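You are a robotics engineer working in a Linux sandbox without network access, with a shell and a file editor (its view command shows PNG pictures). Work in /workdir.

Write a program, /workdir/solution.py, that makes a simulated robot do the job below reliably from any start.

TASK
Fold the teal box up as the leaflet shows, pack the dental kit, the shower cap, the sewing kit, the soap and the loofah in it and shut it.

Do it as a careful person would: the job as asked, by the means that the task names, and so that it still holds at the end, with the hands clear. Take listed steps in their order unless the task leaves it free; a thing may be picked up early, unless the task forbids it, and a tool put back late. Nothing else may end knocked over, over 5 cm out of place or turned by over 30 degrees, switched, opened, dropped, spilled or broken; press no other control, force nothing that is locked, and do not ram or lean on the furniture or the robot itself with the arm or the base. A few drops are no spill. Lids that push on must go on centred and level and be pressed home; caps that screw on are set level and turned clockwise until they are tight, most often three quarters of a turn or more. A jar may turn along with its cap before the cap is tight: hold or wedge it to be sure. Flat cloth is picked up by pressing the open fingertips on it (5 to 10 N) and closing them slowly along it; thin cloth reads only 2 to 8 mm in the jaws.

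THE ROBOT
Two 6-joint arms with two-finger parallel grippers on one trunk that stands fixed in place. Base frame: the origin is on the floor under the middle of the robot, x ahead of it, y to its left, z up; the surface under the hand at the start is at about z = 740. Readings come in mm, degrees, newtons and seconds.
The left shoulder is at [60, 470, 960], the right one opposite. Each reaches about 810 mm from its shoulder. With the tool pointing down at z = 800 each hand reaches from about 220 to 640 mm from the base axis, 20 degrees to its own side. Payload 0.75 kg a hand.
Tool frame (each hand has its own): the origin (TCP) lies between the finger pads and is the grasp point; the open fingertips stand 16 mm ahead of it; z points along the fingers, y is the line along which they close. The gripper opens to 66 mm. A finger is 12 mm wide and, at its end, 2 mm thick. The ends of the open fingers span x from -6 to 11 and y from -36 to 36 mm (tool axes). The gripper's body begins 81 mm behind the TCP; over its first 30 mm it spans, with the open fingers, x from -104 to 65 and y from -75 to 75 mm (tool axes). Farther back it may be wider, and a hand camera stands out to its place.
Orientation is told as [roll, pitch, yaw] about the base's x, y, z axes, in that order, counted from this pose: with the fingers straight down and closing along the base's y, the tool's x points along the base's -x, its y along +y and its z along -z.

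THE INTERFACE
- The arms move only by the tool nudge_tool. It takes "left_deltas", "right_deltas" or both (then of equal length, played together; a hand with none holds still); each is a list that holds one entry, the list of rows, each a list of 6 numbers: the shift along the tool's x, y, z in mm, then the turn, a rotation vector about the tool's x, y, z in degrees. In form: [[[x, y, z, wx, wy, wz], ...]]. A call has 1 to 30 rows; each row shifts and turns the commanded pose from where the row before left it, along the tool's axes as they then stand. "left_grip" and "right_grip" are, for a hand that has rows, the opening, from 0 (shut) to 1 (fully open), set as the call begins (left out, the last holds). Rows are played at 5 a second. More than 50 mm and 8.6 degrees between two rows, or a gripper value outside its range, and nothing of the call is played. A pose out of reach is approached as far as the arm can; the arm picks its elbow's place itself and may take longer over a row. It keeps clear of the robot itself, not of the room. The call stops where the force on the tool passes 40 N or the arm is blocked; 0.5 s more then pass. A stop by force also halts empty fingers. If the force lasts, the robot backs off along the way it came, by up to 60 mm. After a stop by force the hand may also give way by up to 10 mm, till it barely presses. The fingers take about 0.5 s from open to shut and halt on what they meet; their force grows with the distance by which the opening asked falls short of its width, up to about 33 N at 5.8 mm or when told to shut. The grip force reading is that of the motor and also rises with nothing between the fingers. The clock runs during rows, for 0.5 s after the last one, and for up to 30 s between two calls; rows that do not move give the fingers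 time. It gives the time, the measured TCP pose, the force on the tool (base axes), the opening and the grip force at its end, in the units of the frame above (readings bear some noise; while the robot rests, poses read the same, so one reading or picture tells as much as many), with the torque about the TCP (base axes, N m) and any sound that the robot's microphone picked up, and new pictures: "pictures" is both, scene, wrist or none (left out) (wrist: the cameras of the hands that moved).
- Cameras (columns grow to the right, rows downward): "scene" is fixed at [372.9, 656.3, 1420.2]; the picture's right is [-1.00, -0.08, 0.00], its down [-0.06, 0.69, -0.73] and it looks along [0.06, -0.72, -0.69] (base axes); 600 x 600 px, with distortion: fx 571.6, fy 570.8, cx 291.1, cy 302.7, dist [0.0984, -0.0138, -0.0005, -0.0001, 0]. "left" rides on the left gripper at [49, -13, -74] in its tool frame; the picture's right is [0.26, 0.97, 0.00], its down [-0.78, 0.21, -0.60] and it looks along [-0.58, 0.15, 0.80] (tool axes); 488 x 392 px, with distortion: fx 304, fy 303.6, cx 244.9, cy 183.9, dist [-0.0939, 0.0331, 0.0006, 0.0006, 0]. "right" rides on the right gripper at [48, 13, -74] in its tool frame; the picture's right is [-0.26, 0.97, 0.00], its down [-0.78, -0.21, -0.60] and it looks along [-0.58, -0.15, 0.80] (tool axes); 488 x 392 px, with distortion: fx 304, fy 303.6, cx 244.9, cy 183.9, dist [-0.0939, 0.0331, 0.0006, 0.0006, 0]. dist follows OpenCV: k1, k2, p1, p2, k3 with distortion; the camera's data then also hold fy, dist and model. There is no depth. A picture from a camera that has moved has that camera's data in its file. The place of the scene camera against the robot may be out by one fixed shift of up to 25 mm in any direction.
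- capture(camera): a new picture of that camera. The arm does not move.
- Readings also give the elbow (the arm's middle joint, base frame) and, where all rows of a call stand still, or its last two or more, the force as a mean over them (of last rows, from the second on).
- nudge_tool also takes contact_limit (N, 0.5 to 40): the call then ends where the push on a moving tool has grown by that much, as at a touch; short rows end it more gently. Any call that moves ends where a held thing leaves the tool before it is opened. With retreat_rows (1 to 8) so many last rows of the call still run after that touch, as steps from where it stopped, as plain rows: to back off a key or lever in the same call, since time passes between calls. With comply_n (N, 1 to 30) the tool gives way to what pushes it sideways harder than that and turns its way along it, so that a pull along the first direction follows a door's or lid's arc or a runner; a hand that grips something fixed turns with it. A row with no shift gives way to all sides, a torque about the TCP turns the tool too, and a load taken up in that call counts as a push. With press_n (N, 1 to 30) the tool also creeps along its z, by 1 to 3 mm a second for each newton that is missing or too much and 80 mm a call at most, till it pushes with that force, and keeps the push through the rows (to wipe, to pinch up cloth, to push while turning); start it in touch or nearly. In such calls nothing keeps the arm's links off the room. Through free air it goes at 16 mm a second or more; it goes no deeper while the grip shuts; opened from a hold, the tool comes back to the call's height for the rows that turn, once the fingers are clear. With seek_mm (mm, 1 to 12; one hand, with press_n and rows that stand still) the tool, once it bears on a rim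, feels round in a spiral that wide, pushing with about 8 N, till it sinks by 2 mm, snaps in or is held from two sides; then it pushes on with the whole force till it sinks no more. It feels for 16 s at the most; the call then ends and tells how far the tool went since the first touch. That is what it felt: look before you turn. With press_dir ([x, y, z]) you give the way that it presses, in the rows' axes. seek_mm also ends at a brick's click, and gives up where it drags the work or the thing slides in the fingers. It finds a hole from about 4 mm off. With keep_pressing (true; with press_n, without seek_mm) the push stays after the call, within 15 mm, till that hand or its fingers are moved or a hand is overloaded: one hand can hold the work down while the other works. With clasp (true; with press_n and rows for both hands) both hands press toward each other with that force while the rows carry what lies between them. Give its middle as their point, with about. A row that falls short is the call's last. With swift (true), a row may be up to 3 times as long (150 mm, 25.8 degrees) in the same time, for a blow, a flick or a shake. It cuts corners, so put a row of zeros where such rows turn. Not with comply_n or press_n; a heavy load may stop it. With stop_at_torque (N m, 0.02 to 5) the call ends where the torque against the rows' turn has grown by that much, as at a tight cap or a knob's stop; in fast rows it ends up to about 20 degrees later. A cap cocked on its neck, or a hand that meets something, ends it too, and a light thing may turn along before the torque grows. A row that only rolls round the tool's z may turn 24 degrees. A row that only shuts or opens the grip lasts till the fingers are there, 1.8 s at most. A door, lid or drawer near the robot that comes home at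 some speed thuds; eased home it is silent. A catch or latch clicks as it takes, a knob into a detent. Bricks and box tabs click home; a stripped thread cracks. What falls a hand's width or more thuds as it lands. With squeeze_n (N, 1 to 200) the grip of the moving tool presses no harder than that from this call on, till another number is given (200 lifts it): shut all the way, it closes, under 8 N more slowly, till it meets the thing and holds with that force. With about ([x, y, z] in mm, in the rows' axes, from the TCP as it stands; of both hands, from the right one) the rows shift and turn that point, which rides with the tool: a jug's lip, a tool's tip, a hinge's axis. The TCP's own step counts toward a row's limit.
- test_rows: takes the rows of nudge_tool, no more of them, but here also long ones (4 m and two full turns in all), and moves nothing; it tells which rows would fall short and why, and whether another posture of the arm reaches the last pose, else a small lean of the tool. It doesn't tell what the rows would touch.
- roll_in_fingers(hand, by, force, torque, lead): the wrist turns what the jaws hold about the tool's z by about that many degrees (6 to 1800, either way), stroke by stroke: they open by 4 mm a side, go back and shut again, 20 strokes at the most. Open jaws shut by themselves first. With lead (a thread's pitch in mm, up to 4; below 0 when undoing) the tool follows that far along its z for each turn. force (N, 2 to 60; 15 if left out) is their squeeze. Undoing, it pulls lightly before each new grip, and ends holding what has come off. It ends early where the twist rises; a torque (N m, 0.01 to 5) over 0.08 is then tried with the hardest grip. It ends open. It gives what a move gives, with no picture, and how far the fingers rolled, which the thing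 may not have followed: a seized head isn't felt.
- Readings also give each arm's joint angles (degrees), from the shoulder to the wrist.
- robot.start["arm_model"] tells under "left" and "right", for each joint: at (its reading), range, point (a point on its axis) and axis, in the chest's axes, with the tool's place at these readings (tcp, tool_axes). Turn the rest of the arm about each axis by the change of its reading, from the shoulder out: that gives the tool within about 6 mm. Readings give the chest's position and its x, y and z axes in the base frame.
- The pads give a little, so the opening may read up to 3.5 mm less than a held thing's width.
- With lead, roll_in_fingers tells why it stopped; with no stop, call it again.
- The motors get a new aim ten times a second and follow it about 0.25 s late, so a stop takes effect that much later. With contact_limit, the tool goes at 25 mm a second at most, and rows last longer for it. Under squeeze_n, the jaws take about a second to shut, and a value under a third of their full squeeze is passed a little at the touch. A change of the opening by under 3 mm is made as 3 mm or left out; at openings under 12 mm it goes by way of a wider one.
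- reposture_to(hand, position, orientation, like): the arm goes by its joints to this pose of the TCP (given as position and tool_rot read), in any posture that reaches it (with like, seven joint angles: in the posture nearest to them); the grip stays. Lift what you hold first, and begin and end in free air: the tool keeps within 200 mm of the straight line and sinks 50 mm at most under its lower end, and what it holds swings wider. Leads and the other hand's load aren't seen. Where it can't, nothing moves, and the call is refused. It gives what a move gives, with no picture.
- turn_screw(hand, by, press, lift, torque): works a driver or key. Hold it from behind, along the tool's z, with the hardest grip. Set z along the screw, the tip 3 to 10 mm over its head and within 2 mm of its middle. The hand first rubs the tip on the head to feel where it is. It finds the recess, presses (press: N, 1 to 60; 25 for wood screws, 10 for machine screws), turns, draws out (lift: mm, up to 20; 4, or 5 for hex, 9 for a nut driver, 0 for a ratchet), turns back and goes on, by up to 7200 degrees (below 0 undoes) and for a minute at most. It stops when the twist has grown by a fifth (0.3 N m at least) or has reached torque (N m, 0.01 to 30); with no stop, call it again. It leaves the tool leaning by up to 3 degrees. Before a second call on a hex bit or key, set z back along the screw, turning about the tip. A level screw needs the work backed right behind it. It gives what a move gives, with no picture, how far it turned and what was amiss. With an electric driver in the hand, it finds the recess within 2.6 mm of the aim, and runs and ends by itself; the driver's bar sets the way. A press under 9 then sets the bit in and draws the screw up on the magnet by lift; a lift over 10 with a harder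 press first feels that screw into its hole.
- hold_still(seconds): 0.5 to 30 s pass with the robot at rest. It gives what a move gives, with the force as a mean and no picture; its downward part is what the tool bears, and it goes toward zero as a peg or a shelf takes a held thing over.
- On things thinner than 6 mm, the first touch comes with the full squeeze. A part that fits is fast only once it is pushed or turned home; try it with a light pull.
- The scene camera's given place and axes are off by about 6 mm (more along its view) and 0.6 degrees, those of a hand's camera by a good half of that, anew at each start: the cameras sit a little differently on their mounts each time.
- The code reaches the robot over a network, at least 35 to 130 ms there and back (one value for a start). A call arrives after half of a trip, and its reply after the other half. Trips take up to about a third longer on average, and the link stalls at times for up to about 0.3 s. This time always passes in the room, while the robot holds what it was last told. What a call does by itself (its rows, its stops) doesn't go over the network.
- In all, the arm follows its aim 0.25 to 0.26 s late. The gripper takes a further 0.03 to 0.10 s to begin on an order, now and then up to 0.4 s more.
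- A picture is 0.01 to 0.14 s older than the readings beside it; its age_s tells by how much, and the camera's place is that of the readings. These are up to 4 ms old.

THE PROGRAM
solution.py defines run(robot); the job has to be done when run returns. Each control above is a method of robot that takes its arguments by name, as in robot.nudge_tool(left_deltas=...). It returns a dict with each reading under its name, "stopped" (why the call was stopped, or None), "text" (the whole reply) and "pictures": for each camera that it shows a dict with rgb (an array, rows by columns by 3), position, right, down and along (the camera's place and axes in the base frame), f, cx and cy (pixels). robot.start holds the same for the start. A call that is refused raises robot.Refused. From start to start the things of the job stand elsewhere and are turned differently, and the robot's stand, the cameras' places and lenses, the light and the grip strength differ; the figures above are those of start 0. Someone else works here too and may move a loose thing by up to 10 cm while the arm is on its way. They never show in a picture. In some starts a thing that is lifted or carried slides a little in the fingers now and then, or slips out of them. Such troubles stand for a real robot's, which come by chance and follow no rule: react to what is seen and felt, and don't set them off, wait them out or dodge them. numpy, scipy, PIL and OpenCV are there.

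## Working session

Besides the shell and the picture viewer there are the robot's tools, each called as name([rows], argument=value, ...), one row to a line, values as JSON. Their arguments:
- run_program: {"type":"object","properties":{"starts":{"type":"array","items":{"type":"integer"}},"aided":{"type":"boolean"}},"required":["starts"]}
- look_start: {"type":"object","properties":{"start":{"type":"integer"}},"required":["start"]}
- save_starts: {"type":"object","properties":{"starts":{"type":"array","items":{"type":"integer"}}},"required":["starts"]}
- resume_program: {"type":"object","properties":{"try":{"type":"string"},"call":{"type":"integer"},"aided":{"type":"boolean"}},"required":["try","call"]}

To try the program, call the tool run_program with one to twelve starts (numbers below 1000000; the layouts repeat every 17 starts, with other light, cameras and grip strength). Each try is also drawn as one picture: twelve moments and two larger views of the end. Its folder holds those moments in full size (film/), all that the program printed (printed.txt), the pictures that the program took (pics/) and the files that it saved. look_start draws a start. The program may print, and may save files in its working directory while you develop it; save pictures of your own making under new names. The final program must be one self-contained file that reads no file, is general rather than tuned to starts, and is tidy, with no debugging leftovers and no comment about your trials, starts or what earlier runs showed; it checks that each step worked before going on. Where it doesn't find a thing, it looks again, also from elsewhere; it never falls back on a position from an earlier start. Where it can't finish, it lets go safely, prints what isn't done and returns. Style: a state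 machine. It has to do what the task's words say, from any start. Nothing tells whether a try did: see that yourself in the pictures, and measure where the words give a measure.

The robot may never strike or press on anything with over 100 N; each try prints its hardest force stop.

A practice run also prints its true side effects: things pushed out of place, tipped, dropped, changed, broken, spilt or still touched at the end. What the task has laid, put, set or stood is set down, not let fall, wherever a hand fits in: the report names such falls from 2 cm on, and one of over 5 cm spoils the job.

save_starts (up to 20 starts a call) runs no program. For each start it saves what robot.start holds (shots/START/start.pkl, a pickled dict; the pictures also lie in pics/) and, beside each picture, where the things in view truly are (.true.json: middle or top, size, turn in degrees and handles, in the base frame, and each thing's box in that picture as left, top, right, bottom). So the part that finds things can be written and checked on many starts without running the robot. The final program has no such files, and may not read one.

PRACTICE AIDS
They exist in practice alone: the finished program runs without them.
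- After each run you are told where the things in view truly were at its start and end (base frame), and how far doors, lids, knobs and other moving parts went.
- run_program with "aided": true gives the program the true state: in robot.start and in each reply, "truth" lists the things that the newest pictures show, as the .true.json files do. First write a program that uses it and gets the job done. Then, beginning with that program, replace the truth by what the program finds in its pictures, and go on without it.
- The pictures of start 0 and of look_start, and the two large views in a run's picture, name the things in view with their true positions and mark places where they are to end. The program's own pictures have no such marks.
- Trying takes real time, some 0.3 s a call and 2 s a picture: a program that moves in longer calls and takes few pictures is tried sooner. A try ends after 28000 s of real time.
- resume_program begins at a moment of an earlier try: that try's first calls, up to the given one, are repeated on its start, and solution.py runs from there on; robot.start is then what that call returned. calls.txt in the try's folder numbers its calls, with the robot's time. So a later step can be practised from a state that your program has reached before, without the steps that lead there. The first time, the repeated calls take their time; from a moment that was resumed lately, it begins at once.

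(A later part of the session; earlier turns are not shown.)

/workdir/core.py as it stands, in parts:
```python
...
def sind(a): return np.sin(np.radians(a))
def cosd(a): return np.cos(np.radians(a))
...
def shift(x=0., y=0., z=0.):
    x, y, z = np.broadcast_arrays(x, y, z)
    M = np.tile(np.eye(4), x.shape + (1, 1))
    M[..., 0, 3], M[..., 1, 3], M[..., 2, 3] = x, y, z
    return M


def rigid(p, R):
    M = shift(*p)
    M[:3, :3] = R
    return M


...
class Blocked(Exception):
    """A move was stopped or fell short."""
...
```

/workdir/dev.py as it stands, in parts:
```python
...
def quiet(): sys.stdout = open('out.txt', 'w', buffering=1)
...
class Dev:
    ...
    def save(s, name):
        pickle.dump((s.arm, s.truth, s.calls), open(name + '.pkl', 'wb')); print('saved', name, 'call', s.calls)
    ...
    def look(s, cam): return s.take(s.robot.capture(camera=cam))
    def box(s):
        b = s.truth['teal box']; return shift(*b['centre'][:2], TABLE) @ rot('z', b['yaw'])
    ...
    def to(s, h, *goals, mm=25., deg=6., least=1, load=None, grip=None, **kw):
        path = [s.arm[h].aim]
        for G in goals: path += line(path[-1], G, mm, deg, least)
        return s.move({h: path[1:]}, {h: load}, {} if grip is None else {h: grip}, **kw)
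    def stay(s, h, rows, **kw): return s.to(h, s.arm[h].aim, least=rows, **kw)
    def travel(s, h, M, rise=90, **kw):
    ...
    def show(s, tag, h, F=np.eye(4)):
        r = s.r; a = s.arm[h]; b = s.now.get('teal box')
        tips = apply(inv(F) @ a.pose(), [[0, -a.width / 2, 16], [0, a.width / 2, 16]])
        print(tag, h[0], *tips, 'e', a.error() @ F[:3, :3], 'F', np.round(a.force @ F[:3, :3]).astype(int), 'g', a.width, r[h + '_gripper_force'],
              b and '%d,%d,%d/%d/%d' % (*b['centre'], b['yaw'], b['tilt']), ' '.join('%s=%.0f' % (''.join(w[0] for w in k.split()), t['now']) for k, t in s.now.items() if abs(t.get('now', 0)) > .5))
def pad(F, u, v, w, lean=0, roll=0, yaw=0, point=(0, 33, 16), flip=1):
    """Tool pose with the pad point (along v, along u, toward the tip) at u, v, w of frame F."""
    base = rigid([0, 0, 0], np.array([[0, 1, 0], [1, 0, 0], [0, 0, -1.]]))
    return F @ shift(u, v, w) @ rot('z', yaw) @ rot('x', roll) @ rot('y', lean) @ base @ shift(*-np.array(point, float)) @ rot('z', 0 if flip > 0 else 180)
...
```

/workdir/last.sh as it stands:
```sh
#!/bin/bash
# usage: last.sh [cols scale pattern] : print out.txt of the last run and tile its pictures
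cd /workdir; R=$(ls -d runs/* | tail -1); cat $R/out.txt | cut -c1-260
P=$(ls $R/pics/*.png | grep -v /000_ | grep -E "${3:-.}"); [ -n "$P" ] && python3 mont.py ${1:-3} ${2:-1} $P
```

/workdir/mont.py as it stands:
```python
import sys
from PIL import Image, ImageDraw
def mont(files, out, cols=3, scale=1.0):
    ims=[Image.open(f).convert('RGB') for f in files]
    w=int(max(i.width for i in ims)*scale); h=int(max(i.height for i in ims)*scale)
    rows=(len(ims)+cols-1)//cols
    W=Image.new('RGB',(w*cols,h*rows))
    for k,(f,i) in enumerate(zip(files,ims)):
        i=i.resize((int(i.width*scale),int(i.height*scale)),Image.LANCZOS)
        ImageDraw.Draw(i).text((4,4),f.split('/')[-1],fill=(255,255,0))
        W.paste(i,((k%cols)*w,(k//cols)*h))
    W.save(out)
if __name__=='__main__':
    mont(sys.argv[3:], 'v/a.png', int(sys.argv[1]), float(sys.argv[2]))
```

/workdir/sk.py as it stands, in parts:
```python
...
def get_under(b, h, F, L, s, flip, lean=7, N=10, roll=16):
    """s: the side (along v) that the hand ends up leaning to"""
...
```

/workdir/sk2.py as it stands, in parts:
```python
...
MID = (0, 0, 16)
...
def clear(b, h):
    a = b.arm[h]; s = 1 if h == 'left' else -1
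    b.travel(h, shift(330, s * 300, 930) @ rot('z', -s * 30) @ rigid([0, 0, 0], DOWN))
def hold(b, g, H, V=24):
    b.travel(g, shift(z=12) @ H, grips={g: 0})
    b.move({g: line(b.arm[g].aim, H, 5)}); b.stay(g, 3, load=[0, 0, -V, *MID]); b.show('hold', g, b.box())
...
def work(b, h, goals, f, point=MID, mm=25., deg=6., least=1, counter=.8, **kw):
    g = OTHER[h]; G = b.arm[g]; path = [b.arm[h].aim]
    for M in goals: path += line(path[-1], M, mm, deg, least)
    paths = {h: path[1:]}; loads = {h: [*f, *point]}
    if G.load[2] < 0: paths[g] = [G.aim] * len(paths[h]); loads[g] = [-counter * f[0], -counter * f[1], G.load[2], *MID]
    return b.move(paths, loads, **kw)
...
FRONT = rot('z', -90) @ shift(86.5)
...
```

```bash
cd /workdir && ./last.sh 3 1 | grep -v -E "arrive|twist|^at|^back|^held"
```

```text
choose left (1,) ((0, -170), 0, 0, 180) margin 51
hold r [  -0.2 -169.8    3.6] [  -0.2 -169.8    3.6] e [-0.2  0.3  0.6] F [-1 -1 23] g 0.0 16.5 354,46,742/-1/0 rfe=75 lfe=-1 rs=88 ls=79
pinch l [111.2 120.9  25.6] [113.6 120.2  25.6] e [ 1.1  0.9 -2.4] F [0 0 7] g 2.5 20.9 355,46,742/-1/0 rbe=-19 rfe=75 rs=87 lfe=-1
free l [63.6 81.  86.1] [ 70.9 110.1  86. ] e [ 2.7  3.4 -3.9] F [ 0  0 -4] g 30.0 0.1 356,46,742/-1/0 rbe=76 rfe=75 lfe=-1 rs=89
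pinch l [99.1 40.8 21.4] [101.1  40.8  21.4] e [-1.2  0.8 -3.6] F [-3  3  3] g 2.0 21.4 356,47,741/-2/0 rs=89 rbe=76 rfe=75 ls=79
carried l [101.1  39.4  25. ] [103.1  39.4  25. ] e [ 0.7 -0.5  0. ] F [-9 10  2] g 2.0 20.8 391,46,743/4/1 rs=89 rbe=76 rfe=75 ls=79
free l [87.3 40.2 80.3] [117.3  40.2  80. ] e [ 1.   0.2 -4.9] F [ 2 -1 -4] g 30.0 0.1 391,46,742/4/0 rs=89 rbe=76 rfe=75 ls=79
saved carried call 102
choose right (-1,) ((50, 170), 0, 0, 180) margin 24
hold l [ 49.9 171.6   2.9] [ 49.9 171.6   2.9] e [-0.1  0.7 -0.1] F [-1  0 19] g 0.0 16.4 391,45,742/4/0 rbe=76 lbe=-1 rs=89
pinch r [-113.4 -120.    25.3] [-115.3 -119.5   25.1] e [ 0.2  0.1 -1.5] F [-1  2  3] g 2.0 20.6 391,46,742/4/0 lfe=-13 bw=-2 l=2 rbe=76 ls=83
free r [-71.4 -77.8  91.5] [ -78.6 -106.9   90.9] e [ 0.4  0.  -2.5] F [ 0  0 -5] g 30.0 0.1 391,45,742/4/0 lfe=75 rbe=76 ls=80
saved ear-1-1 call 119
choose left (1,) ((50, -110), 0, 0, 180) margin 20
hold r [  53.4 -110.3    3.8] [  53.4 -110.3    3.8] e [ 3.3 -0.3  0.8] F [-1  0 19] g 0.0 16.4 391,46,742/4/0 rfe=84 rs=89 lfe=75 ls=80 rbe=76
pinch l [-115.2  120.9   24.4] [-113.2  121.4   24.7] e [ 0.1  1.4 -2.2] F [-2  1  2] g 2.0 21.4 391,46,742/4/0 lbe=-13 rfe=84 ls=84 rs=89
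free l [-75.9 105.4  91. ] [-68.7  76.3  91.9] e [ 2.3 -1.3 -2. ] F [ 1  1 -5] g 30.0 0.0 391,45,742/5/0 rfe=84 lbe=76 rs=89 ls=80 lfe=75
saved ear-11 call 136
choose right (10, -1, -1) ((0, 170), 0, 0, 180) margin 51
hold l [  0.4 169.5   2.7] [  0.4 169.5   2.7] e [ 0.5 -0.4 -0.3] F [ 1 -2 30] g 0.0 15.9 391,45,742/5/0 lbe=76 rs=89 ls=80
table r [113.4  -4.4   0.6] [ 48.7 -14.4   8.4] e [-0.4  2.   0.2] F [ 2 -2 11] g 66.0 0.1 391,45,742/5/0 rfe=75 lbe=76 lfe=75
edge r [110.9  -4.    0.9] [ 46.  -13.1   8.8] e [3.8 2.9 0.2] F [14 -9 15] g 66.0 0.9 391,45,742/5/0 rfe=75 lbe=76 lfe=75
roll r [107.4  -3.9   1.9] [ 43.  -15.5  10.4] e [0.5 2.4 1. ] F [3 5 0] g 66.0 0.1 391,45,742/5/0 rfe=75 lfe=75 lbe=76
roll r [107.2  -3.9   3.4] [ 42.9 -16.2  11.6] e [0.2 2.4 1.6] F [2 2 3] g 66.0 0.0 391,45,743/5/1 bw=1 rfe=75 lfe=75 lbe=76
walk r [108.1  -3.    3.2] [43.4  7.  11.5] e [1.5 3.2 0.3] F [13 -7  6] g 66.0 0.2 391,45,742/5/1 bw=1 rfe=75 lbe=76 lfe=75
th r [105.1  -2.4  30.4] [42.8  3.2 51.4] e [ 8.6  3.9 -5.7] F [ 7 -2 -5] g 66.0 0.6 391,45,745/5/2 iw=4 wt=4 bw=2 fw=6 rfe=75 lbe=76 lfe=75
th r [84.3 -1.7 61.6] [22.1  3.3 83.1] e [ 3.5  4.2 -0.8] F [ 5  0 -4] g 66.0 0.0 391,45,742/5/0 iw=12 wt=13 fw=26 rfe=76 lbe=76 lfe=75
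mid r [51.7 -3.3 55.9] [-12.1  -6.9  72.6] e [1.7 3.2 1. ] F [ 9 -6  2] g 66.0 0.1 391,47,763/5/11 wt=8 fw=27 iw=7 bw=7 l=4 rfe=75 lfe=75 lbe=76
up r [-1.6 -4.1 44.1] [-65.3  -8.3  60.9] e [-1.5  2.1  2.2] F [16 -7  3] g 66.0 0.1 391,46,750/5/6 wt=-2 fw=90 iw=-1 bw=6 rfe=90 lfe=90 lbe=76 rs=80
free r [ 90.4  -5.9 133.1] [ 26.6 -10.5 149.1] e [ 0.3  0.2 -2.1] F [ 0 -1 -4] g 66.0 0.1 391,45,742/5/0 lbe=76 fw=48 lfe=75
saved front call 155
over r [75.5  0.1 80.4] [ 9.7  0.3 80.2] e [-1.4  0.1  0.3] F [ 8 -6  0] g 65.8 0.1 395,48,742/6/1 iw=5 wt=6 fw=87 lfe=89 rbe=76 lbe=76 rfe=89
over r [40.8  0.7 72.2] [-23.4  -0.1  71.4] e [ 2.5  0.5 -2.2] F [ 17 -11   4] g 64.2 0.1 395,48,742/6/0 wt=15 iw=10 fw=103 rbe=76 lfe=142 lbe=76 rfe=151
over r [28.8  0.5 56.9] [-36.   -0.1  56.5] e [ 0.3  0.2 -1.3] F [ 13 -10   8] g 64.8 0.0 395,48,741/6/0 wt=58 fw=106 iw=11 lfe=151 rbe=76 rfe=152 lbe=76
over r [28.1 -0.3 43.8] [-37.9  -0.2  43.6] e [ 0.1 -0.3 -0.3] F [ 0  0 11] g 66.0 0.0 395,48,741/6/0 wt=89 fw=108 iw=9 lfe=166 rbe=76 lbe=76 rfe=166
over r [36.6 -1.2 26.9] [-29.4  -1.6  25.8] e [ 2.3 -1.3 -3.7] F [-4  1  6] g 66.0 0.1 395,48,742/6/0 wt=130 fw=88 iw=8 lfe=166 rbe=76 lbe=76 rfe=167
saved over call 162
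pinch r [17.6  1.9 25.5] [-27.6   1.9  25.4] e [-1.6  1.8  1.5] F [ 9 -9  4] g 45.2 1.0 395,48,742/6/0 iw=8 fw=67 wt=135 lfe=155 rfe=156 rbe=76 lbe=76
   >> stopped in row 4 (right hand): the held thing left the tool; the commanded pose is now the measured one
```

View /workdir/v/a.png

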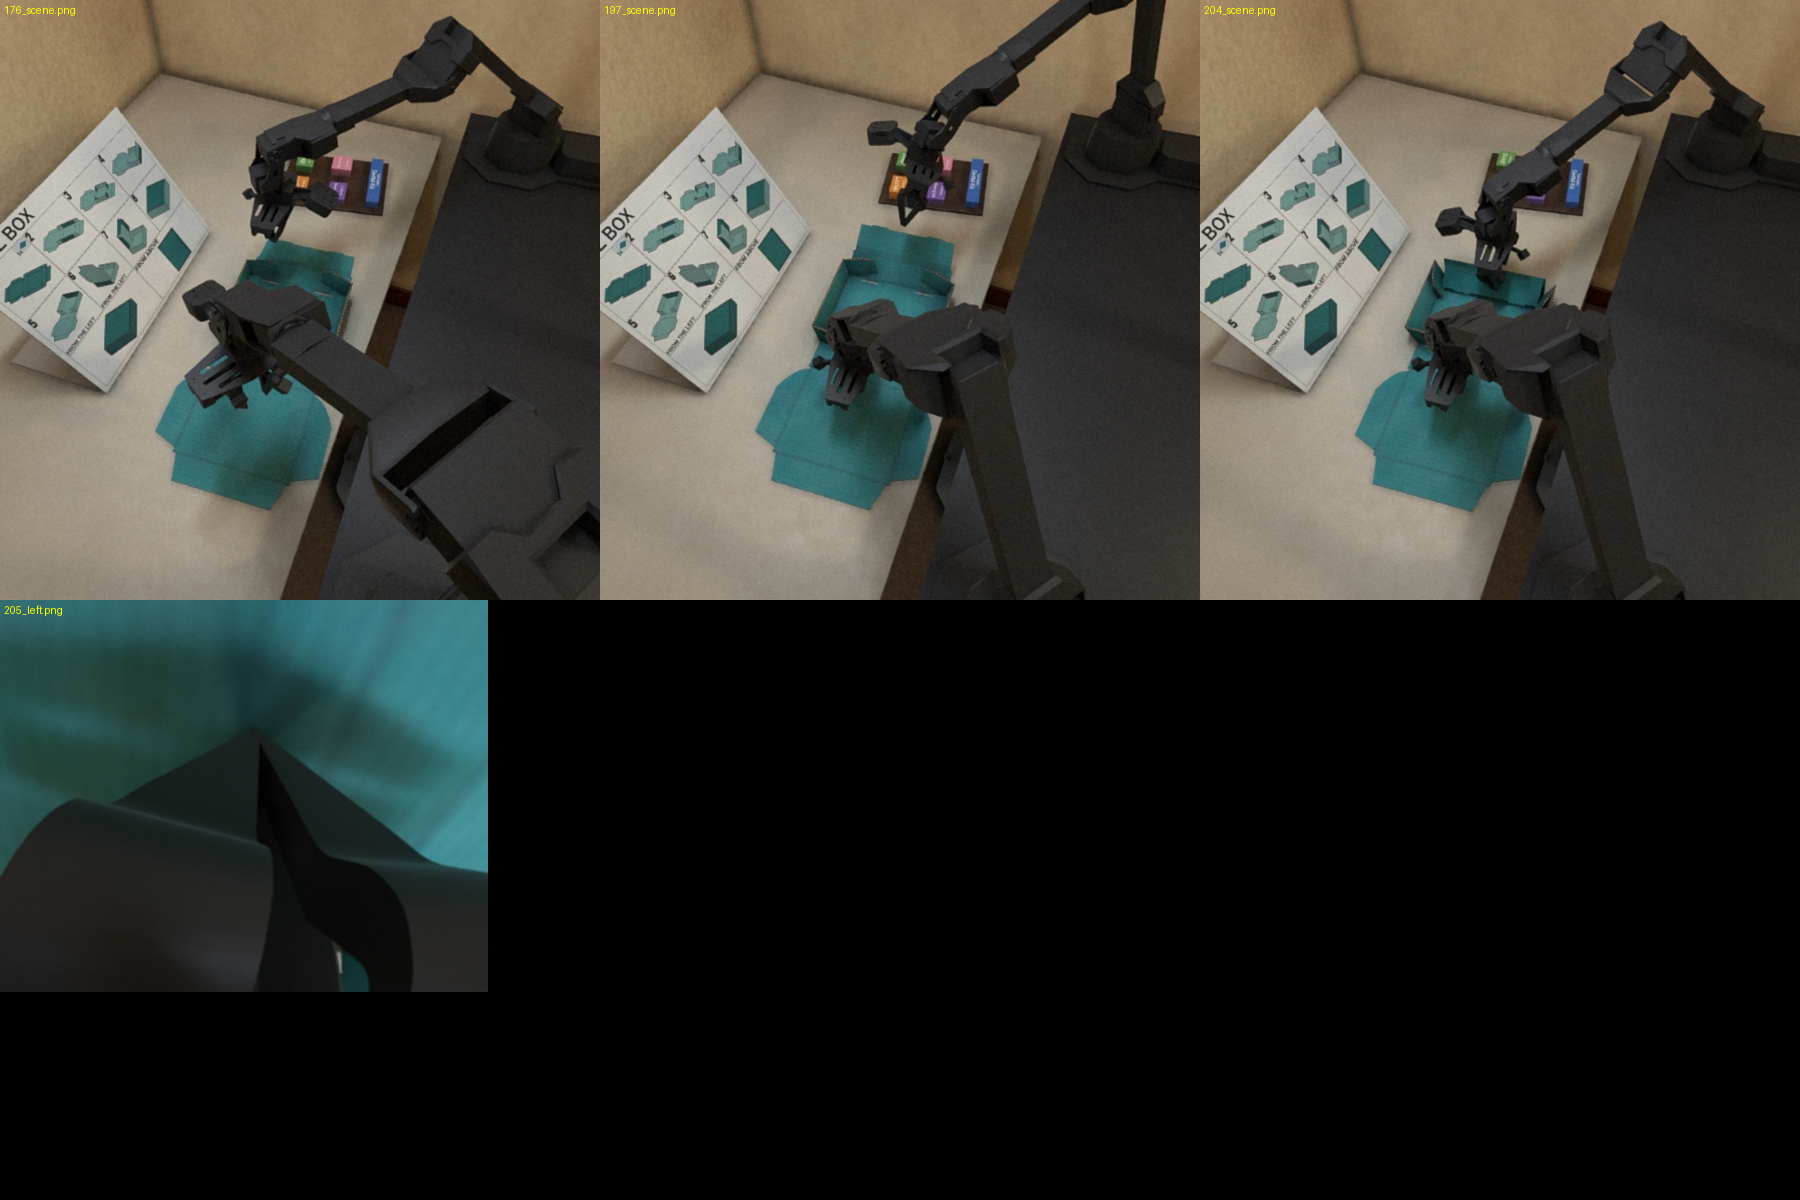

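```bash
cd /workdir
cat >> sk2.py <<'E'
def edge_at(fw, beta, r=56.6): return 51.1 * cosd(fw) + r * cosd(fw + beta), 1.5 + 51.1 * sind(fw) + r * sind(fw + beta)
def front_pre(b, h, F, s, flip, roll=16):
    z0, c = get_under(b, h, F, 107.7, s, flip, N=7); R = F[:3, :3]; fl = np.array([flip, flip, 1])
    def at(fw, beta, lean, deep):
        u, w = edge_at(fw, beta); return pad(F, u, 12.5 * s, w - deep, lean, -roll * s, 10 * s, c, flip)
    for keys, f in (([(4, 6, 10, 1), (9, 12, 15, 1), (14, 20, 12, 2)], (-5, 0, 0)), ([(14, 30, 3, 3), (13, 42, -5, 4)], (-8, 0, -2)), ([(12, 58, -8, 6), (12, 75, -8, 8)], (-6, 0, -2)), ([(12, 90, -8, 9), (12, 105, -8, 9)], (-5, 0, -2))):
        work(b, h, [at(*k) for k in keys], R @ f, c * fl, mm=5, deg=4); b.show('pre', h, F)
    b.stay(h, 5)
    work(b, h, [at(12, 80, 0, 9), at(10, 50, 5, 9)], [0, 0, 0], mm=10); b.show('rel', h, F)
    b.to(h, pad(F, 95, 0, 100, 0, 0, 0, (0, 33, 16), flip)); b.show('free', h, F)
def roll2(b, h, F, flip):
    R = F[:3, :3]; c = (0, -34, 16); fl = np.array([flip, flip, 1])
    def at(u, w, lean=0): return pad(F, u, 0, w, lean, 0, 0, c, flip)
    b.travel(h, at(110, 45), rise=110, grips={h: 66})
    for pts, f in (([(70, 52), (45, 64)], [-2, 0, 0]), ([(15, 76), (-10, 80)], [-3, 0, -1]), ([(-30, 74)], [-3, 0, -2]), ([(-42, 62)], [-2, 0, -4]), ([(-45, 50)], [0, 0, -6]), ([(-42, 38)], [1, 0, -6]), ([(-35, 27)], [3, 0, -5])):
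        work(b, h, [at(*p) for p in pts], R @ f, c * fl, mm=8); b.show('over', h, F)
    b.save('over'); b.look('scene')
E
cat > solution.py <<'E'
import sys; sys.path.insert(0, '/workdir')
from sk2 import *
def run(robot):
    quiet()
    b = Dev(robot, state=pickle.load(open('/workdir/runs/040_start7/ear-11.pkl', 'rb')))
    h = 'right'; B = b.box()
    clear(b, h); hold(b, 'left', B @ shift(0, 170, 3) @ rot('z', 180) @ rigid([0, 0, 16], DOWN)); b.save('held')
    front_pre(b, h, b.box() @ FRONT @ shift(y=10), -1, -1); b.save('pre'); b.look('scene')
    roll2(b, h, b.box() @ FRONT, -1)
E
```

```text
(no output)
```

resume_program(try="runs/040_start7", call=136, aided=true)

```text
start 7: the program ran to its end; ended at 373 s after 28 calls; force stops 0; side effects: welcome lid is still touched; picture: runs/041_start7/film.png
truly, at the start (base frame, mm): teal box middle [379.0, 50.0, 741.0], turned 11.0 degrees; dental kit middle [334.0, -379.0, 758.0], turned 101.0 degrees; teal box inside top [379.0, 52.0, 743.0], turned 11.0 degrees; shower cap middle [424.0, -411.0, 758.0], turned 101.0 degrees; sewing kit middle [406.0, -317.0, 756.0], turned 101.0 degrees; soap middle [510.0, -395.0, 757.0], turned 101.0 degrees; loofah middle [492.0, -300.0, 759.0], turned 101.0 degrees; teal box left front ear middle [277.0, -85.0, 741.0], turned to -0.0 degrees (shut 90.0, open 0.0); teal box left side middle [255.0, 25.0, 741.0], turned to 0.0 degrees (shut 90.0, open 0.0); teal box front wall middle [402.0, -60.0, 741.0], turned to -0.0 degrees (shut 90.0, open 0.0); teal box wall top middle [407.0, -88.0, 741.0], turned to -0.0 degrees (shut 90.0, open 0.0); teal box inner wall middle [413.0, -116.0, 741.0], turned to -0.0 degrees (shut 90.0, open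 0.0); teal box left back ear middle [233.0, 135.0, 741.0], turned to 0.0 degrees (shut 90.0, open 0.0); teal box back wall middle [357.0, 160.0, 741.0], turned to -0.0 degrees (shut 90.0, open 0.0); teal box right front ear middle [526.0, -35.0, 741.0], turned to -0.0 degrees (shut 90.0, open 0.0); teal box right side middle [504.0, 75.0, 741.0], turned to 0.0 degrees (shut 90.0, open 0.0)
truly, at the end (base frame, mm): teal box middle [392.0, 44.0, 742.0], turned 5.0 degrees; dental kit middle [334.0, -379.0, 758.0], turned 101.0 degrees; teal box inside top [392.0, 46.0, 743.0], turned 5.0 degrees; sewing kit middle [406.0, -317.0, 756.0], turned 101.0 degrees; soap middle [510.0, -395.0, 757.0], turned 101.0 degrees; teal box front wall middle [402.0, -67.0, 742.0], turned to -0.5 degrees (shut 90.0, open 0.0); teal box wall top middle [404.0, -94.0, 745.0], turned to 59.5 degrees (shut 90.0, open 0.0); teal box back wall middle [383.0, 156.0, 742.0], turned to -0.1 degrees (shut 90.0, open 0.0); teal box lid middle [374.0, 263.0, 741.0], turned to 0.2 degrees (shut 90.0, open 0.0); teal box inner wall middle [405.0, -108.0, 769.0], turned to 2.2 degrees (shut 90.0, open 0.0); teal box right front ear middle [473.0, -40.0, 768.0], turned to 75.0 degrees (shut 90.0, open 0.0); teal box left front ear middle [322.0, -53.0, 772.0], turned to 74.8 degrees (shut 90.0, open 0.0); teal box right back ear middle [459.0, 141.0, 768.0], turned to 76.0 degrees (shut 90.0, open 0.0); teal box right lid wing middle [490.0, 276.0, 742.0], turned to 0.1 degrees (shut 90.0, open 0.0); teal box left lid wing middle [257.0, 256.0, 742.0], turned to 0.1 degrees (shut 90.0, open 0.0); teal box right side middle [494.0, 53.0, 767.0], turned to 88.5 degrees (shut 90.0, open 0.0)
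truly, parts that move: teal box left front ear turns from 90 (shut) to 0 (open) degrees: -0 at the start, -13 to 134.8 on the way, 74.8 at the end; teal box left side turns from 90 (shut) to 0 (open) degrees: 0 at the start, 0 to 86.5 on the way, 80 at the end; teal box front wall turns from 90 (shut) to 0 (open) degrees: -0 at the start, -1.1 to 9.8 on the way, -0.5 at the end; teal box wall top turns from 90 (shut) to 0 (open) degrees: -0 at the start, -0.2 to 111.4 on the way, 59.5 at the end; teal box inner wall turns from 90 (shut) to 0 (open) degrees: -0 at the start, -0 to 15.1 on the way, 2.2 at the end; teal box left back ear turns from 90 (shut) to 0 (open) degrees: 0 at the start, 0 to 0 on the way, 0 at the end; teal box back wall turns from 90 (shut) to 0 (open) degrees: -0 at the start, -1.9 to 1.7 on the way, -0.1 at the end; teal box right front ear turns from 90 (shut) to 0 (open) degrees: -0 at the start, -0 to 84.6 on the way, 75 at the end
```

```bash
cd /workdir && ./last.sh 3 1 | grep -v -E "arrive|twist|^at|^back|^held" | sed 's/ [lr]be=7[56]//g'
```

```text
hold l [  0.8 168.7   2.7] [  0.8 168.7   2.7] e [ 1.8 -1.3 -0.3] F [-3  2 30] g 0.0 15.8 392,45,742/5/0 rs=89 ls=80
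saved held call 140
table r [111.8  -2.8   0.8] [ 47.5 -13.9   8.9] e [-1.7  2.9  0.6] F [ 4 -4 10] g 65.8 0.1 392,45,742/5/0 rfe=75 lfe=75
edge r [109.6  -2.5   0.8] [ 44.7 -11.9   8.9] e [ 2.5  4.2 -0. ] F [12 -6  9] g 66.0 0.1 392,45,742/5/0 rfe=75 lfe=75
roll r [108.1  -2.6   2. ] [ 43.6 -14.2  10.4] e [1.1 3.7 0.8] F [0 7 0] g 66.0 0.0 392,45,742/5/0 rfe=75 lfe=75
roll r [107.8  -2.5   3.2] [ 43.5 -15.   11.6] e [0.9 3.7 1.3] F [2 5 1] g 66.0 0.1 392,45,742/5/1 bw=1 rfe=75 lfe=75
walk r [109.   -1.7   3.2] [44.2  7.9 11.2] e [ 2.3  4.3 -0. ] F [14 -7  5] g 66.0 0.4 392,45,742/5/1 bw=1 rfe=75 lfe=75
pre r [103.   -2.   39.6] [38.7  6.1 52.5] e [ 5.9  4.1 -2.6] F [ 8  0 -4] g 66.0 0.4 392,45,744/5/2 iw=7 wt=8 bw=2 fw=10 rfe=75 lfe=75
pre r [81.  -1.8 55.2] [16.4 11.  50.6] e [-2.5  4.   1.8] F [12 -4  4] g 66.0 0.1 392,45,741/5/0 iw=15 wt=42 fw=6 rfe=75 lfe=75
pre r [49.3 -5.7 59.5] [-14.9   7.5  51.7] e [-5.1 -0.1  0.9] F [11 -6  3] g 66.0 0.0 392,45,742/5/0 iw=14 fw=7 wt=78 rfe=75 lfe=75
pre r [23.1 -6.3 51.5] [-40.9   7.6  43.3] e [-2.7 -0.2 -0.2] F [13 -7  2] g 66.0 0.1 392,45,742/5/0 iw=13 fw=8 rfe=75 wt=111 lfe=75 rs=89
rel r [80.2 -5.2 46.8] [15.2  4.8 51.7] e [ 0.6  0.9 -2.3] F [-8  6 -3] g 66.0 0.1 392,44,742/5/0 iw=3 wt=60 fw=1 rfe=75 lfe=75
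free r [ 96.    1.5 100.2] [ 30.    1.6 100. ] e [1.  1.5 0.1] F [ 7 -8  1] g 66.0 0.0 392,44,742/5/0 iw=3 wt=60 fw=1 rfe=75
saved pre call 154
over r [110.1  -0.8  63.1] [44.3 -0.4 63.1] e [-1.7 -0.5 -0.9] F [ 8 -6  1] g 65.8 0.1 392,45,743/5/1 iw=6 bw=1 wt=91 fw=5 rfe=75 lfe=75
over r [48.8 -5.4 78.6] [-17.2  -5.8  79.1] e [-8.  -5.5 -1.1] F [ 8 -7  0] g 66.0 0.0 392,44,742/5/0 iw=2 lfe=75 wt=60 rfe=75 ls=80
over r [29.3 -5.2 71.2] [-36.7  -5.5  71.8] e [-7.6 -5.2 -2.5] F [ 9 -7  0] g 66.0 0.1 392,44,742/5/0 iw=2 lfe=75 rfe=75 wt=60 ls=80
over r [20.6 -5.2 56.3] [-45.4  -5.5  56.1] e [-4.5 -5.2 -5.8] F [10 -8  0] g 66.0 0.0 392,44,742/5/0 lfe=75 iw=2 rfe=75 wt=60 ls=80
over r [21.1 -5.4 40.9] [-44.9  -5.5  40.2] e [-1.1 -5.2 -9.4] F [ 9 -8  1] g 66.0 0.1 392,44,742/5/0 lfe=75 wt=60 iw=2 rfe=75 ls=80 rs=88
over r [29.3 -1.4 28.2] [-36.7  -1.3  27.2] e [  4.1  -1.1 -10.3] F [-2  2  3] g 66.0 0.0 392,44,742/5/0 wt=60 iw=2 rfe=75 lfe=75 rs=88 ls=80
over r [42.5  1.  16.9] [-23.5   1.8  15.2] e [ 10.1   1.7 -11. ] F [-9  9 -3] g 66.0 0.1 392,44,742/5/0 wt=60 iw=2 rfe=75 lfe=75 rs=88
saved over call 163
```

```bash
cd /workdir && cat >> sk2.py <<'E'
def face_at(fw, beta, r): 
    u, w = edge_at(fw, beta, r); return u + 1.5 * sind(fw + beta), w - 1.5 * cosd(fw + beta)
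def front_pre(b, h, F, s, flip, roll=16):
    z0, c = get_under(b, h, F, 107.7, s, flip, N=7); R = F[:3, :3]; fl = np.array([flip, flip, 1])
    def at(fw, beta, lean, deep):
        u, w = edge_at(fw, beta); return pad(F, u, 12.5 * s, w - deep, lean, -roll * s, 10 * s, c, flip)
    def on(fw, beta, r=46): u, w = face_at(fw, beta, r); return pad(F, u, 6 * s, w, 0, -roll * s, 0, (0, 33, 16), flip)
    for keys, f in (([(4, 6, 10, 1), (9, 12, 15, 1), (14, 20, 12, 2)], (-5, 0, 0)), ([(16, 32, 5, 3), (18, 48, 0, 4)], (-6, 0, -1.5)), ([(20, 64, 0, 6), (22, 80, 0, 8)], (-4.5, 0, -1.5))):
        work(b, h, [at(*k) for k in keys], R @ f, c * fl, mm=5, deg=4); b.show('pre', h, F)
    for keys, f in (([(35, 78), (50, 75)], (-4, 0, -1)), ([(65, 72), (80, 70)], (-3, 0, -3))):
        work(b, h, [on(*k) for k in keys], R @ f, c * fl, mm=6, deg=4); b.show('rol', h, F)
    work(b, h, [on(60, 55), on(35, 40), on(25, 40)], [0, 0, 0], mm=12); b.show('rel', h, F)
    b.to(h, pad(F, 95, 0, 110, 0, 0, 0, (0, 33, 16), flip)); b.show('free', h, F)
def roll2(b, h, F, flip):
    R = F[:3, :3]; c = (0, -34, 16); fl = np.array([flip, flip, 1])
    def on(fw, beta, r=46): u, w = face_at(fw, beta, r); return pad(F, u, 0, w, 0, 0, 0, c, flip)
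    b.travel(h, on(25, 40), rise=110, grips={h: 66})
    for keys, f in (([(45, 42), (70, 60)], [-2, 0, -1]), ([(86, 72)], [-1, 0, -4]), ([(88, 90)], [0, 0, -5]), ([(88, 105)], [0, 0, -5]), ([(88, 120)], [1, 0, -5]), ([(88, 135)], [2, 0, -4]), ([(88, 150)], [3, 0, -3])):
        work(b, h, [on(*p) for p in keys], R @ f, c * fl, mm=6); b.show('over', h, F)
    b.save('over'); b.look('scene')
    for g, w in ((40, 20), (28, 20), (14, 18), (0, 18)):
        try: work(b, h, [pad(F, -3.4, 0, w, 0, 0, 0, MID, flip)], [0, 0, 0], least=4, grips={h: g})
        except Blocked: pass
        b.show('pinch', h, F)
    b.look(h)
    b.stay(h, 4, load=[0, 0, -12, *MID]); b.show('down', h, F)
    b.stay(h, 4, load=[0, 0, 0, *MID], grip=50); b.show('open', h, F)
    b.to(h, shift(z=80) @ b.arm[h].aim); b.show('free', h, F); b.look('scene')
E
```

```text
(no output)
```

resume_program(try="runs/040_start7", call=136, aided=true)

```text
start 7: the program ran to its end; ended at 386 s after 37 calls; force stops 0; side effects: welcome lid is still touched; picture: runs/042_start7/film.png
truly, at the start (base frame, mm): teal box middle [379.0, 50.0, 741.0], turned 11.0 degrees; dental kit middle [334.0, -379.0, 758.0], turned 101.0 degrees; teal box inside top [379.0, 52.0, 743.0], turned 11.0 degrees; shower cap middle [424.0, -411.0, 758.0], turned 101.0 degrees; sewing kit middle [406.0, -317.0, 756.0], turned 101.0 degrees; soap middle [510.0, -395.0, 757.0], turned 101.0 degrees; loofah middle [492.0, -300.0, 759.0], turned 101.0 degrees; teal box left front ear middle [277.0, -85.0, 741.0], turned to -0.0 degrees (shut 90.0, open 0.0); teal box left side middle [255.0, 25.0, 741.0], turned to 0.0 degrees (shut 90.0, open 0.0); teal box front wall middle [402.0, -60.0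, 741.0], turned to -0.0 degrees (shut 90.0, open 0.0); teal box wall top middle [407.0, -88.0, 741.0], turned to -0.0 degrees (shut 90.0, open 0.0); teal box inner wall middle [413.0, -116.0, 741.0], turned to -0.0 degrees (shut 90.0, open 0.0); teal box left back ear middle [233.0, 135.0, 741.0], turned to 0.0 degrees (shut 90.0, open 0.0); teal box back wall middle [357.0, 160.0, 741.0], turned to -0.0 degrees (shut 90.0, open 0.0); teal box right front ear middle [526.0, -35.0, 741.0], turned to -0.0 degrees (shut 90.0, open 0.0); teal box right side middle [504.0, 75.0, 741.0], turned to 0.0 degrees (shut 90.0, open 0.0)
truly, at the end (base frame, mm): teal box middle [392.0, 44.0, 742.0], turned 5.0 degrees; dental kit middle [334.0, -379.0, 758.0], turned 101.0 degrees; teal box inside top [392.0, 46.0, 743.0], turned 5.0 degrees; shower cap middle [424.0, -411.0, 758.0], turned 101.0 degrees; sewing kit middle [406.0, -317.0, 756.0], turned 101.0 degrees; loofah middle [492.0, -300.0, 759.0], turned 101.0 degrees; teal box back wall middle [383.0, 156.0, 742.0], turned to 0.0 degrees (shut 90.0, open 0.0); teal box lid middle [374.0, 263.0, 741.0], turned to 0.1 degrees (shut 90.0, open 0.0); teal box right back ear middle [459.0, 141.0, 768.0], turned to 76.0 degrees (shut 90.0, open 0.0); teal box right front ear middle [474.0, -40.0, 768.0], turned to 75.1 degrees (shut 90.0, open 0.0); teal box left back ear middle [306.0, 128.0, 772.0], turned to 76.1 degrees (shut 90.0, open 0.0); teal box left front ear middle [322.0, -53.0, 772.0], turned to 74.8 degrees (shut 90.0, open 0.0); teal box front wall middle [402.0, -67.0, 742.0], turned to -0.7 degrees (shut 90.0, open 0.0); teal box inner wall middle [406.0, -116.0, 763.0], turned to -0.6 degrees (shut 90.0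, open 0.0); teal box wall top middle [404.0, -95.0, 744.0], turned to 44.1 degrees (shut 90.0, open 0.0); teal box right lid wing middle [490.0, 276.0, 742.0], turned to 0.1 degrees (shut 90.0, open 0.0)
truly, parts that move: teal box left front ear turns from 90 (shut) to 0 (open) degrees: -0 at the start, -0 to 74.9 on the way, 74.8 at the end; teal box left side turns from 90 (shut) to 0 (open) degrees: 0 at the start, 0 to 80 on the way, 80 at the end; teal box front wall turns from 90 (shut) to 0 (open) degrees: -0 at the start, -0.8 to 11.8 on the way, -0.7 at the end; teal box wall top turns from 90 (shut) to 0 (open) degrees: -0 at the start, -0 to 88.1 on the way, 44.1 at the end; teal box inner wall turns from 90 (shut) to 0 (open) degrees: -0 at the start, -0.6 to 14.5 on the way, -0.6 at the end; teal box left back ear turns from 90 (shut) to 0 (open) degrees: 0 at the start, 0 to 76.1 on the way, 76.1 at the end; teal box back wall turns from 90 (shut) to 0 (open) degrees: -0 at the start, -0 to 1 on the way, 0 at the end; teal box right front ear turns from 90 (shut) to 0 (open) degrees: -0 at the start, -0 to 75.2 on the way, 75.1 at the end
```

```bash
cd /workdir && ./last.sh 4 .8 | grep -v -E "arrive|twist|^at|^back|^held" | sed 's/ [lr]be=7[56]//g' | tail -n +8
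```

```text
pre r [101.7  -3.3  40.5] [37.5  5.2 53. ] e [ 4.5  3.1 -1.8] F [ 8 -1 -4] g 66.0 0.4 392,45,743/5/1 iw=8 wt=9 bw=1 fw=11 rfe=75 lfe=75
pre r [69.9 -3.1 64.5] [ 4.9  8.3 65.3] e [-2.7  2.8  1.4] F [11 -5  2] g 66.0 0.0 392,44,742/5/0 iw=14 wt=49 fw=12 rfe=75 lfe=75
pre r [35.9 -3.7 66.1] [-29.    8.   66.3] e [-0.8  2.3 -0.3] F [12 -4  2] g 66.0 0.0 392,44,742/5/0 iw=12 fw=12 wt=88 rfe=75 lfe=75
rol r [ -2.6 -12.6  79.6] [-68.6 -13.4  80.4] e [-10.1  -6.9   0.8] F [ 9 -5  1] g 66.0 0.1 392,44,742/5/0 lfe=75 fw=-1 rfe=75 wt=46
rol r [-37.1 -12.6  72.5] [-103.1  -13.3   72.8] e [-6.8 -6.8 -3.4] F [12 -7  1] g 66.0 0.1 392,44,742/5/0 ls=80 lfe=75 rs=88 rfe=75
rel r [67.1 -5.4 61.9] [ 1.1 -5.5 61.6] e [-0.1  0.7 -2.4] F [-8  8 -2] g 66.0 0.0 392,44,742/5/0 iw=-1 fw=-1 wt=46 rfe=75 lfe=75
free r [ 95.5   1.4 110.1] [ 29.5   1.5 109.8] e [ 0.4  1.5 -0. ] F [ 7 -8 -1] g 66.0 0.1 392,44,742/5/0 iw=-1 wt=46 rfe=75 fw=-1
saved pre call 154
over r [50.8 -3.3 85.8] [-15.2  -3.2  85.9] e [-5.3 -3.2  0.1] F [ 9 -8  0] g 66.0 0.0 392,44,742/5/0 iw=-1 fw=-1 lfe=75 wt=46 rfe=75
over r [27.4 -2.2 66. ] [-38.6  -2.1  65.5] e [-1.1 -2.  -5.4] F [10 -9  1] g 66.0 0.1 392,44,742/5/0 fw=-1 lfe=75 rfe=75 wt=46 iw=-1
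over r [25.1 -1.9 48.4] [-40.9  -1.7  47.6] e [ 2.  -1.5 -7.7] F [ 9 -8  2] g 66.0 0.0 392,44,742/5/0 fw=-1 rfe=75 lfe=75 wt=46 iw=-1 rs=88
over r [25.4 -1.8 37.2] [-40.5  -1.4  36.2] e [ 1.6 -1.3 -7. ] F [-2  2  3] g 66.0 0.0 392,44,742/5/0 fw=-1 wt=46 rfe=75 lfe=75 iw=-1 rs=88
over r [32.3 -0.8 24.5] [-33.7  -0.7  23.3] e [ 4.6 -0.5 -8.4] F [-3  1  3] g 66.0 0.1 392,44,742/5/0 fw=-1 wt=46 rfe=75 iw=-1 lfe=75 rs=88
over r [42.3  0.3 12.1] [-23.6   0.6  10.6] e [  7.9   0.7 -11. ] F [-12   9  -5] g 66.0 0.1 392,44,742/5/0 fw=-1 wt=46 iw=-1 rfe=75 lfe=75
over r [52.1  0.9  6.8] [-13.9   1.5   5.3] e [ 8.6  1.4 -8.3] F [-11  10  -5] g 66.0 0.1 392,44,742/5/0 fw=-1 wt=44 iw=-1 rfe=75 lfe=75
saved over call 163
pinch r [16.6  0.8 21.1] [-23.4   0.9  20.8] e [-0.1  0.9  0.9] F [ 9 -8  2] g 40.0 0.1 392,44,742/5/0 fw=-1 wt=44 rfe=75 iw=-1 lfe=75 rs=88
pinch r [ 9.8  0.3 21.1] [-18.2   0.5  21. ] e [-0.9  0.5  1. ] F [ 3 -3  2] g 28.0 0.1 392,44,742/5/0 fw=-1 wt=44 rfe=75 lfe=75 iw=-1 rs=88
pinch r [ 0.5  2.3 20.3] [-13.5   2.4  20.3] e [-3.   2.3  2.3] F [ 1 -1  2] g 14.0 0.0 392,44,742/5/0 fw=-1 wt=44 rfe=75 lfe=75 iw=-1 rs=88
pinch r [-6.7  2.4 20.3] [-6.7  2.4 20.3] e [-3.2  2.3  2.3] F [ 1 -1  3] g 0.0 16.8 392,44,742/5/0 fw=-1 wt=44 rfe=75 lfe=75 iw=-1 rs=88
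down r [-2.  -2.2  4.9] [-2.  -2.2  4.9] e [  1.2  -1.9 -13.1] F [ 1 -2  2] g 0.0 17.2 392,44,742/5/0 fw=-1 wt=44 rfe=75 iw=-1 lfe=75 rs=88
open r [23.  -1.7  7.1] [-27.2  -1.5   6.3] e [  1.1  -1.3 -11.3] F [ 1 -2 -1] g 50.2 0.1 392,44,742/5/0 fw=-1 wt=44 rfe=75 iw=-1 lfe=75 rs=88
free r [21.8 -0.4 95.2] [-28.4  -0.1  94.7] e [-0.  -0.1 -3. ] F [ 0  0 -4] g 50.2 0.0 392,44,742/5/0 rfe=75 lfe=75 fw=-1 iw=-1 wt=44
```

```bash
cd /workdir && cat >> sk2.py <<'E'
def front_pre(b, h, F, s, flip, roll=16):
    z0, c = get_under(b, h, F, 107.7, s, flip, N=7); R = F[:3, :3]; fl = np.array([flip, flip, 1])
    def at(u, w, lean): return pad(F, u, 12.5 * s, w, lean, -roll * s, 10 * s, c, flip)
    for keys, f in (([(105, 12, 10), (102, 24, 15), (96, 36, 15)], (-5, 0, 0)), ([(84, 40, 8), (74, 40, 3)], (-7, 0, -2)), ([(61, 40, 0)], (-6, 0, -1))):
        work(b, h, [at(*k) for k in keys], R @ f, c * fl, mm=5, deg=4); b.show('pre', h, F)
    for keys, f in (((42, 52, 65), (-4, 0, 0)), ((80, 95, 110), (-2, 0, -3))):
        work(b, h, [at(73 * cosd(k), 73 * sind(k), 0) for k in keys], R @ f, c * fl, mm=6, deg=4); b.show('rol', h, F)
    work(b, h, [at(78 * cosd(k), 78 * sind(k), 0) for k in (90, 70, 55)] + [at(80, 70, 0)], [0, 0, 0], mm=14); b.show('rel', h, F)
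    b.to(h, pad(F, 95, 0, 110, 0, 0, 0, (0, 33, 16), flip)); b.show('free', h, F)
    if b.truth['front wall']['now'] < 20: raise Blocked('flat')
E
```

```text
(no output)
```

resume_program(try="runs/040_start7", call=136, aided=true)

```text
start 7: the program crashed; ended at 351 s after 14 calls; force stops 1, the hardest at 43 N; side effects: welcome inner is still touched; welcome lid is still touched; picture: runs/043_start7/film.png
truly, at the start (base frame, mm): teal box middle [379.0, 50.0, 741.0], turned 11.0 degrees; dental kit middle [334.0, -379.0, 758.0], turned 101.0 degrees; teal box inside top [379.0, 52.0, 743.0], turned 11.0 degrees; shower cap middle [424.0, -411.0, 758.0], turned 101.0 degrees; sewing kit middle [406.0, -317.0, 756.0], turned 101.0 degrees; soap middle [510.0, -395.0, 757.0], turned 101.0 degrees; loofah middle [492.0, -300.0, 759.0], turned 101.0 degrees; teal box left front ear middle [277.0, -85.0, 741.0], turned to -0.0 degrees (shut 90.0, open 0.0); teal box left side middle [255.0, 25.0, 741.0], turned to 0.0 degrees (shut 90.0, open 0.0); teal box front wall middle [402.0, -60.0, 741.0], turned to -0.0 degrees (shut 90.0, open 0.0); teal box wall top middle [407.0, -88.0, 741.0], turned to -0.0 degrees (shut 90.0, open 0.0); teal box inner wall middle [413.0, -116.0, 741.0], turned to -0.0 degrees (shut 90.0, open 0.0); teal box left back ear middle [233.0, 135.0, 741.0], turned to 0.0 degrees (shut 90.0, open 0.0); teal box back wall middle [357.0, 160.0, 741.0], turned to -0.0 degrees (shut 90.0, open 0.0); teal box right front ear middle [526.0, -35.0, 741.0], turned to -0.0 degrees (shut 90.0, open 0.0); teal box right side middle [504.0, 75.0, 741.0], turned to 0.0 degrees (shut 90.0, open 0.0)
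truly, at the end (base frame, mm): teal box middle [393.0, 49.0, 742.0], turned 5.0 degrees; dental kit middle [334.0, -379.0, 758.0], turned 101.0 degrees; teal box inside top [393.0, 50.0, 743.0], turned 5.0 degrees; sewing kit middle [406.0, -317.0, 756.0], turned 101.0 degrees; soap middle [510.0, -395.0, 757.0], turned 101.0 degrees; loofah middle [492.0, -300.0, 759.0], turned 101.0 degrees; teal box inner wall middle [407.0, -104.0, 773.0], turned to 15.9 degrees (shut 90.0, open 0.0); teal box wall top middle [406.0, -91.0, 748.0], turned to 43.8 degrees (shut 90.0, open 0.0); teal box back wall middle [383.0, 160.0, 742.0], turned to -0.0 degrees (shut 90.0, open 0.0); teal box front wall middle [403.0, -63.0, 743.0], turned to 3.9 degrees (shut 90.0, open 0.0); teal box lid middle [373.0, 267.0, 741.0], turned to 0.0 degrees (shut 90.0, open 0.0); teal box right front ear middle [475.0, -35.0, 768.0], turned to 75.0 degrees (shut 90.0, open 0.0); teal box left front ear middle [323.0, -49.0, 772.0], turned to 74.8 degrees (shut 90.0, open 0.0); teal box right back ear middle [459.0, 145.0, 768.0], turned to 75.9 degrees (shut 90.0, open 0.0); teal box left back ear middle [306.0, 131.0, 771.0], turned to 76.0 degrees (shut 90.0, open 0.0); teal box right lid wing middle [489.0, 281.0, 742.0], turned to 0.1 degrees (shut 90.0, open 0.0)
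truly, parts that move: teal box left front ear turns from 90 (shut) to 0 (open) degrees: -0 at the start, -0 to 74.9 on the way, 74.8 at the end; teal box left side turns from 90 (shut) to 0 (open) degrees: 0 at the start, 0 to 80 on the way, 80 at the end; teal box front wall turns from 90 (shut) to 0 (open) degrees: -0 at the start, -0 to 9.5 on the way, 3.9 at the end; teal box wall top turns from 90 (shut) to 0 (open) degrees: -0 at the start, -0 to 46 on the way, 43.8 at the end; teal box inner wall turns from 90 (shut) to 0 (open) degrees: -0 at the start, -0 to 21.7 on the way, 15.9 at the end; teal box left back ear turns from 90 (shut) to 0 (open) degrees: 0 at the start, 0 to 76.1 on the way, 76 at the end; teal box back wall turns from 90 (shut) to 0 (open) degrees: -0 at the start, -0.1 to 0.6 on the way, -0 at the end; teal box right front ear turns from 90 (shut) to 0 (open) degrees: -0 at the start, -0 to 75.2 on the way, 75 at the end
Traceback (most recent call last):
  File "solution.py", line 8, in run
    front_pre(b, h, b.box() @ FRONT @ shift(y=10), -1, -1); b.save('pre'); b.look('scene')
    ~~~~~~~~~^^^^^^^^^^^^^^^^^^^^^^^^^^^^^^^^^^^^^^^^^^^^^
  File "/workdir/sk2.py", line 140, in front_pre
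    work(b, h, [at(*k) for k in keys], R @ f, c * fl, mm=5, deg=4); b.show('pre', h, F)
    ~~~~^^^^^^^^^^^^^^^^^^^^^^^^^^^^^^^^^^^^^^^^^^^^^^^^^^^^^^^^^^
  File "/workdir/sk2.py", line 44, in work
    return b.move(paths, loads, **kw)
           ~~~~~~^^^^^^^^^^^^^^^^^^^^
  File "/workdir/dev.py", line 55, in move
    raise Blocked(r['stopped'])
core.Blocked: stopped in row 3 (left hand): the force on the tool passed its limit at 43 N (the readings are from after the stop); the commanded pose is now the measured one
```

```bash
cd /workdir && ./last.sh 4 .8 | grep -v -E "arrive|twist|^at|^back|^held" | sed 's/ [lr]be=7[56]//g' | tail -n +8
```

```text
pre r [103.1  -3.   31.6] [39.6  4.6 47.8] e [ 6.7  3.5 -3. ] F [ 8 -3 -4] g 66.0 0.2 391,45,742/5/0 iw=8 wt=8 fw=10 rfe=75 lfe=75
pre r [74.3 -0.1 41.1] [ 9.3 10.4 45.1] e [-0.5  5.6  2.9] F [11 -4  4] g 66.0 0.0 391,45,742/5/0 iw=22 wt=44 fw=4 rfe=75 lfe=75
   >> stopped in row 3 (left hand): the force on the tool passed its limit at 43 N (the readings are from after the stop); the commanded pose is now the measured one
ls: cannot access 'runs/043_start7/pics/*.png': No such file or directory
```

```bash
cd /workdir && sed -i 's/rigid(\[0, 0, 16\], DOWN)); b.save/rigid([0, 0, 16], DOWN), 16); b.save/' solution.py
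```

```text
(no output)
```

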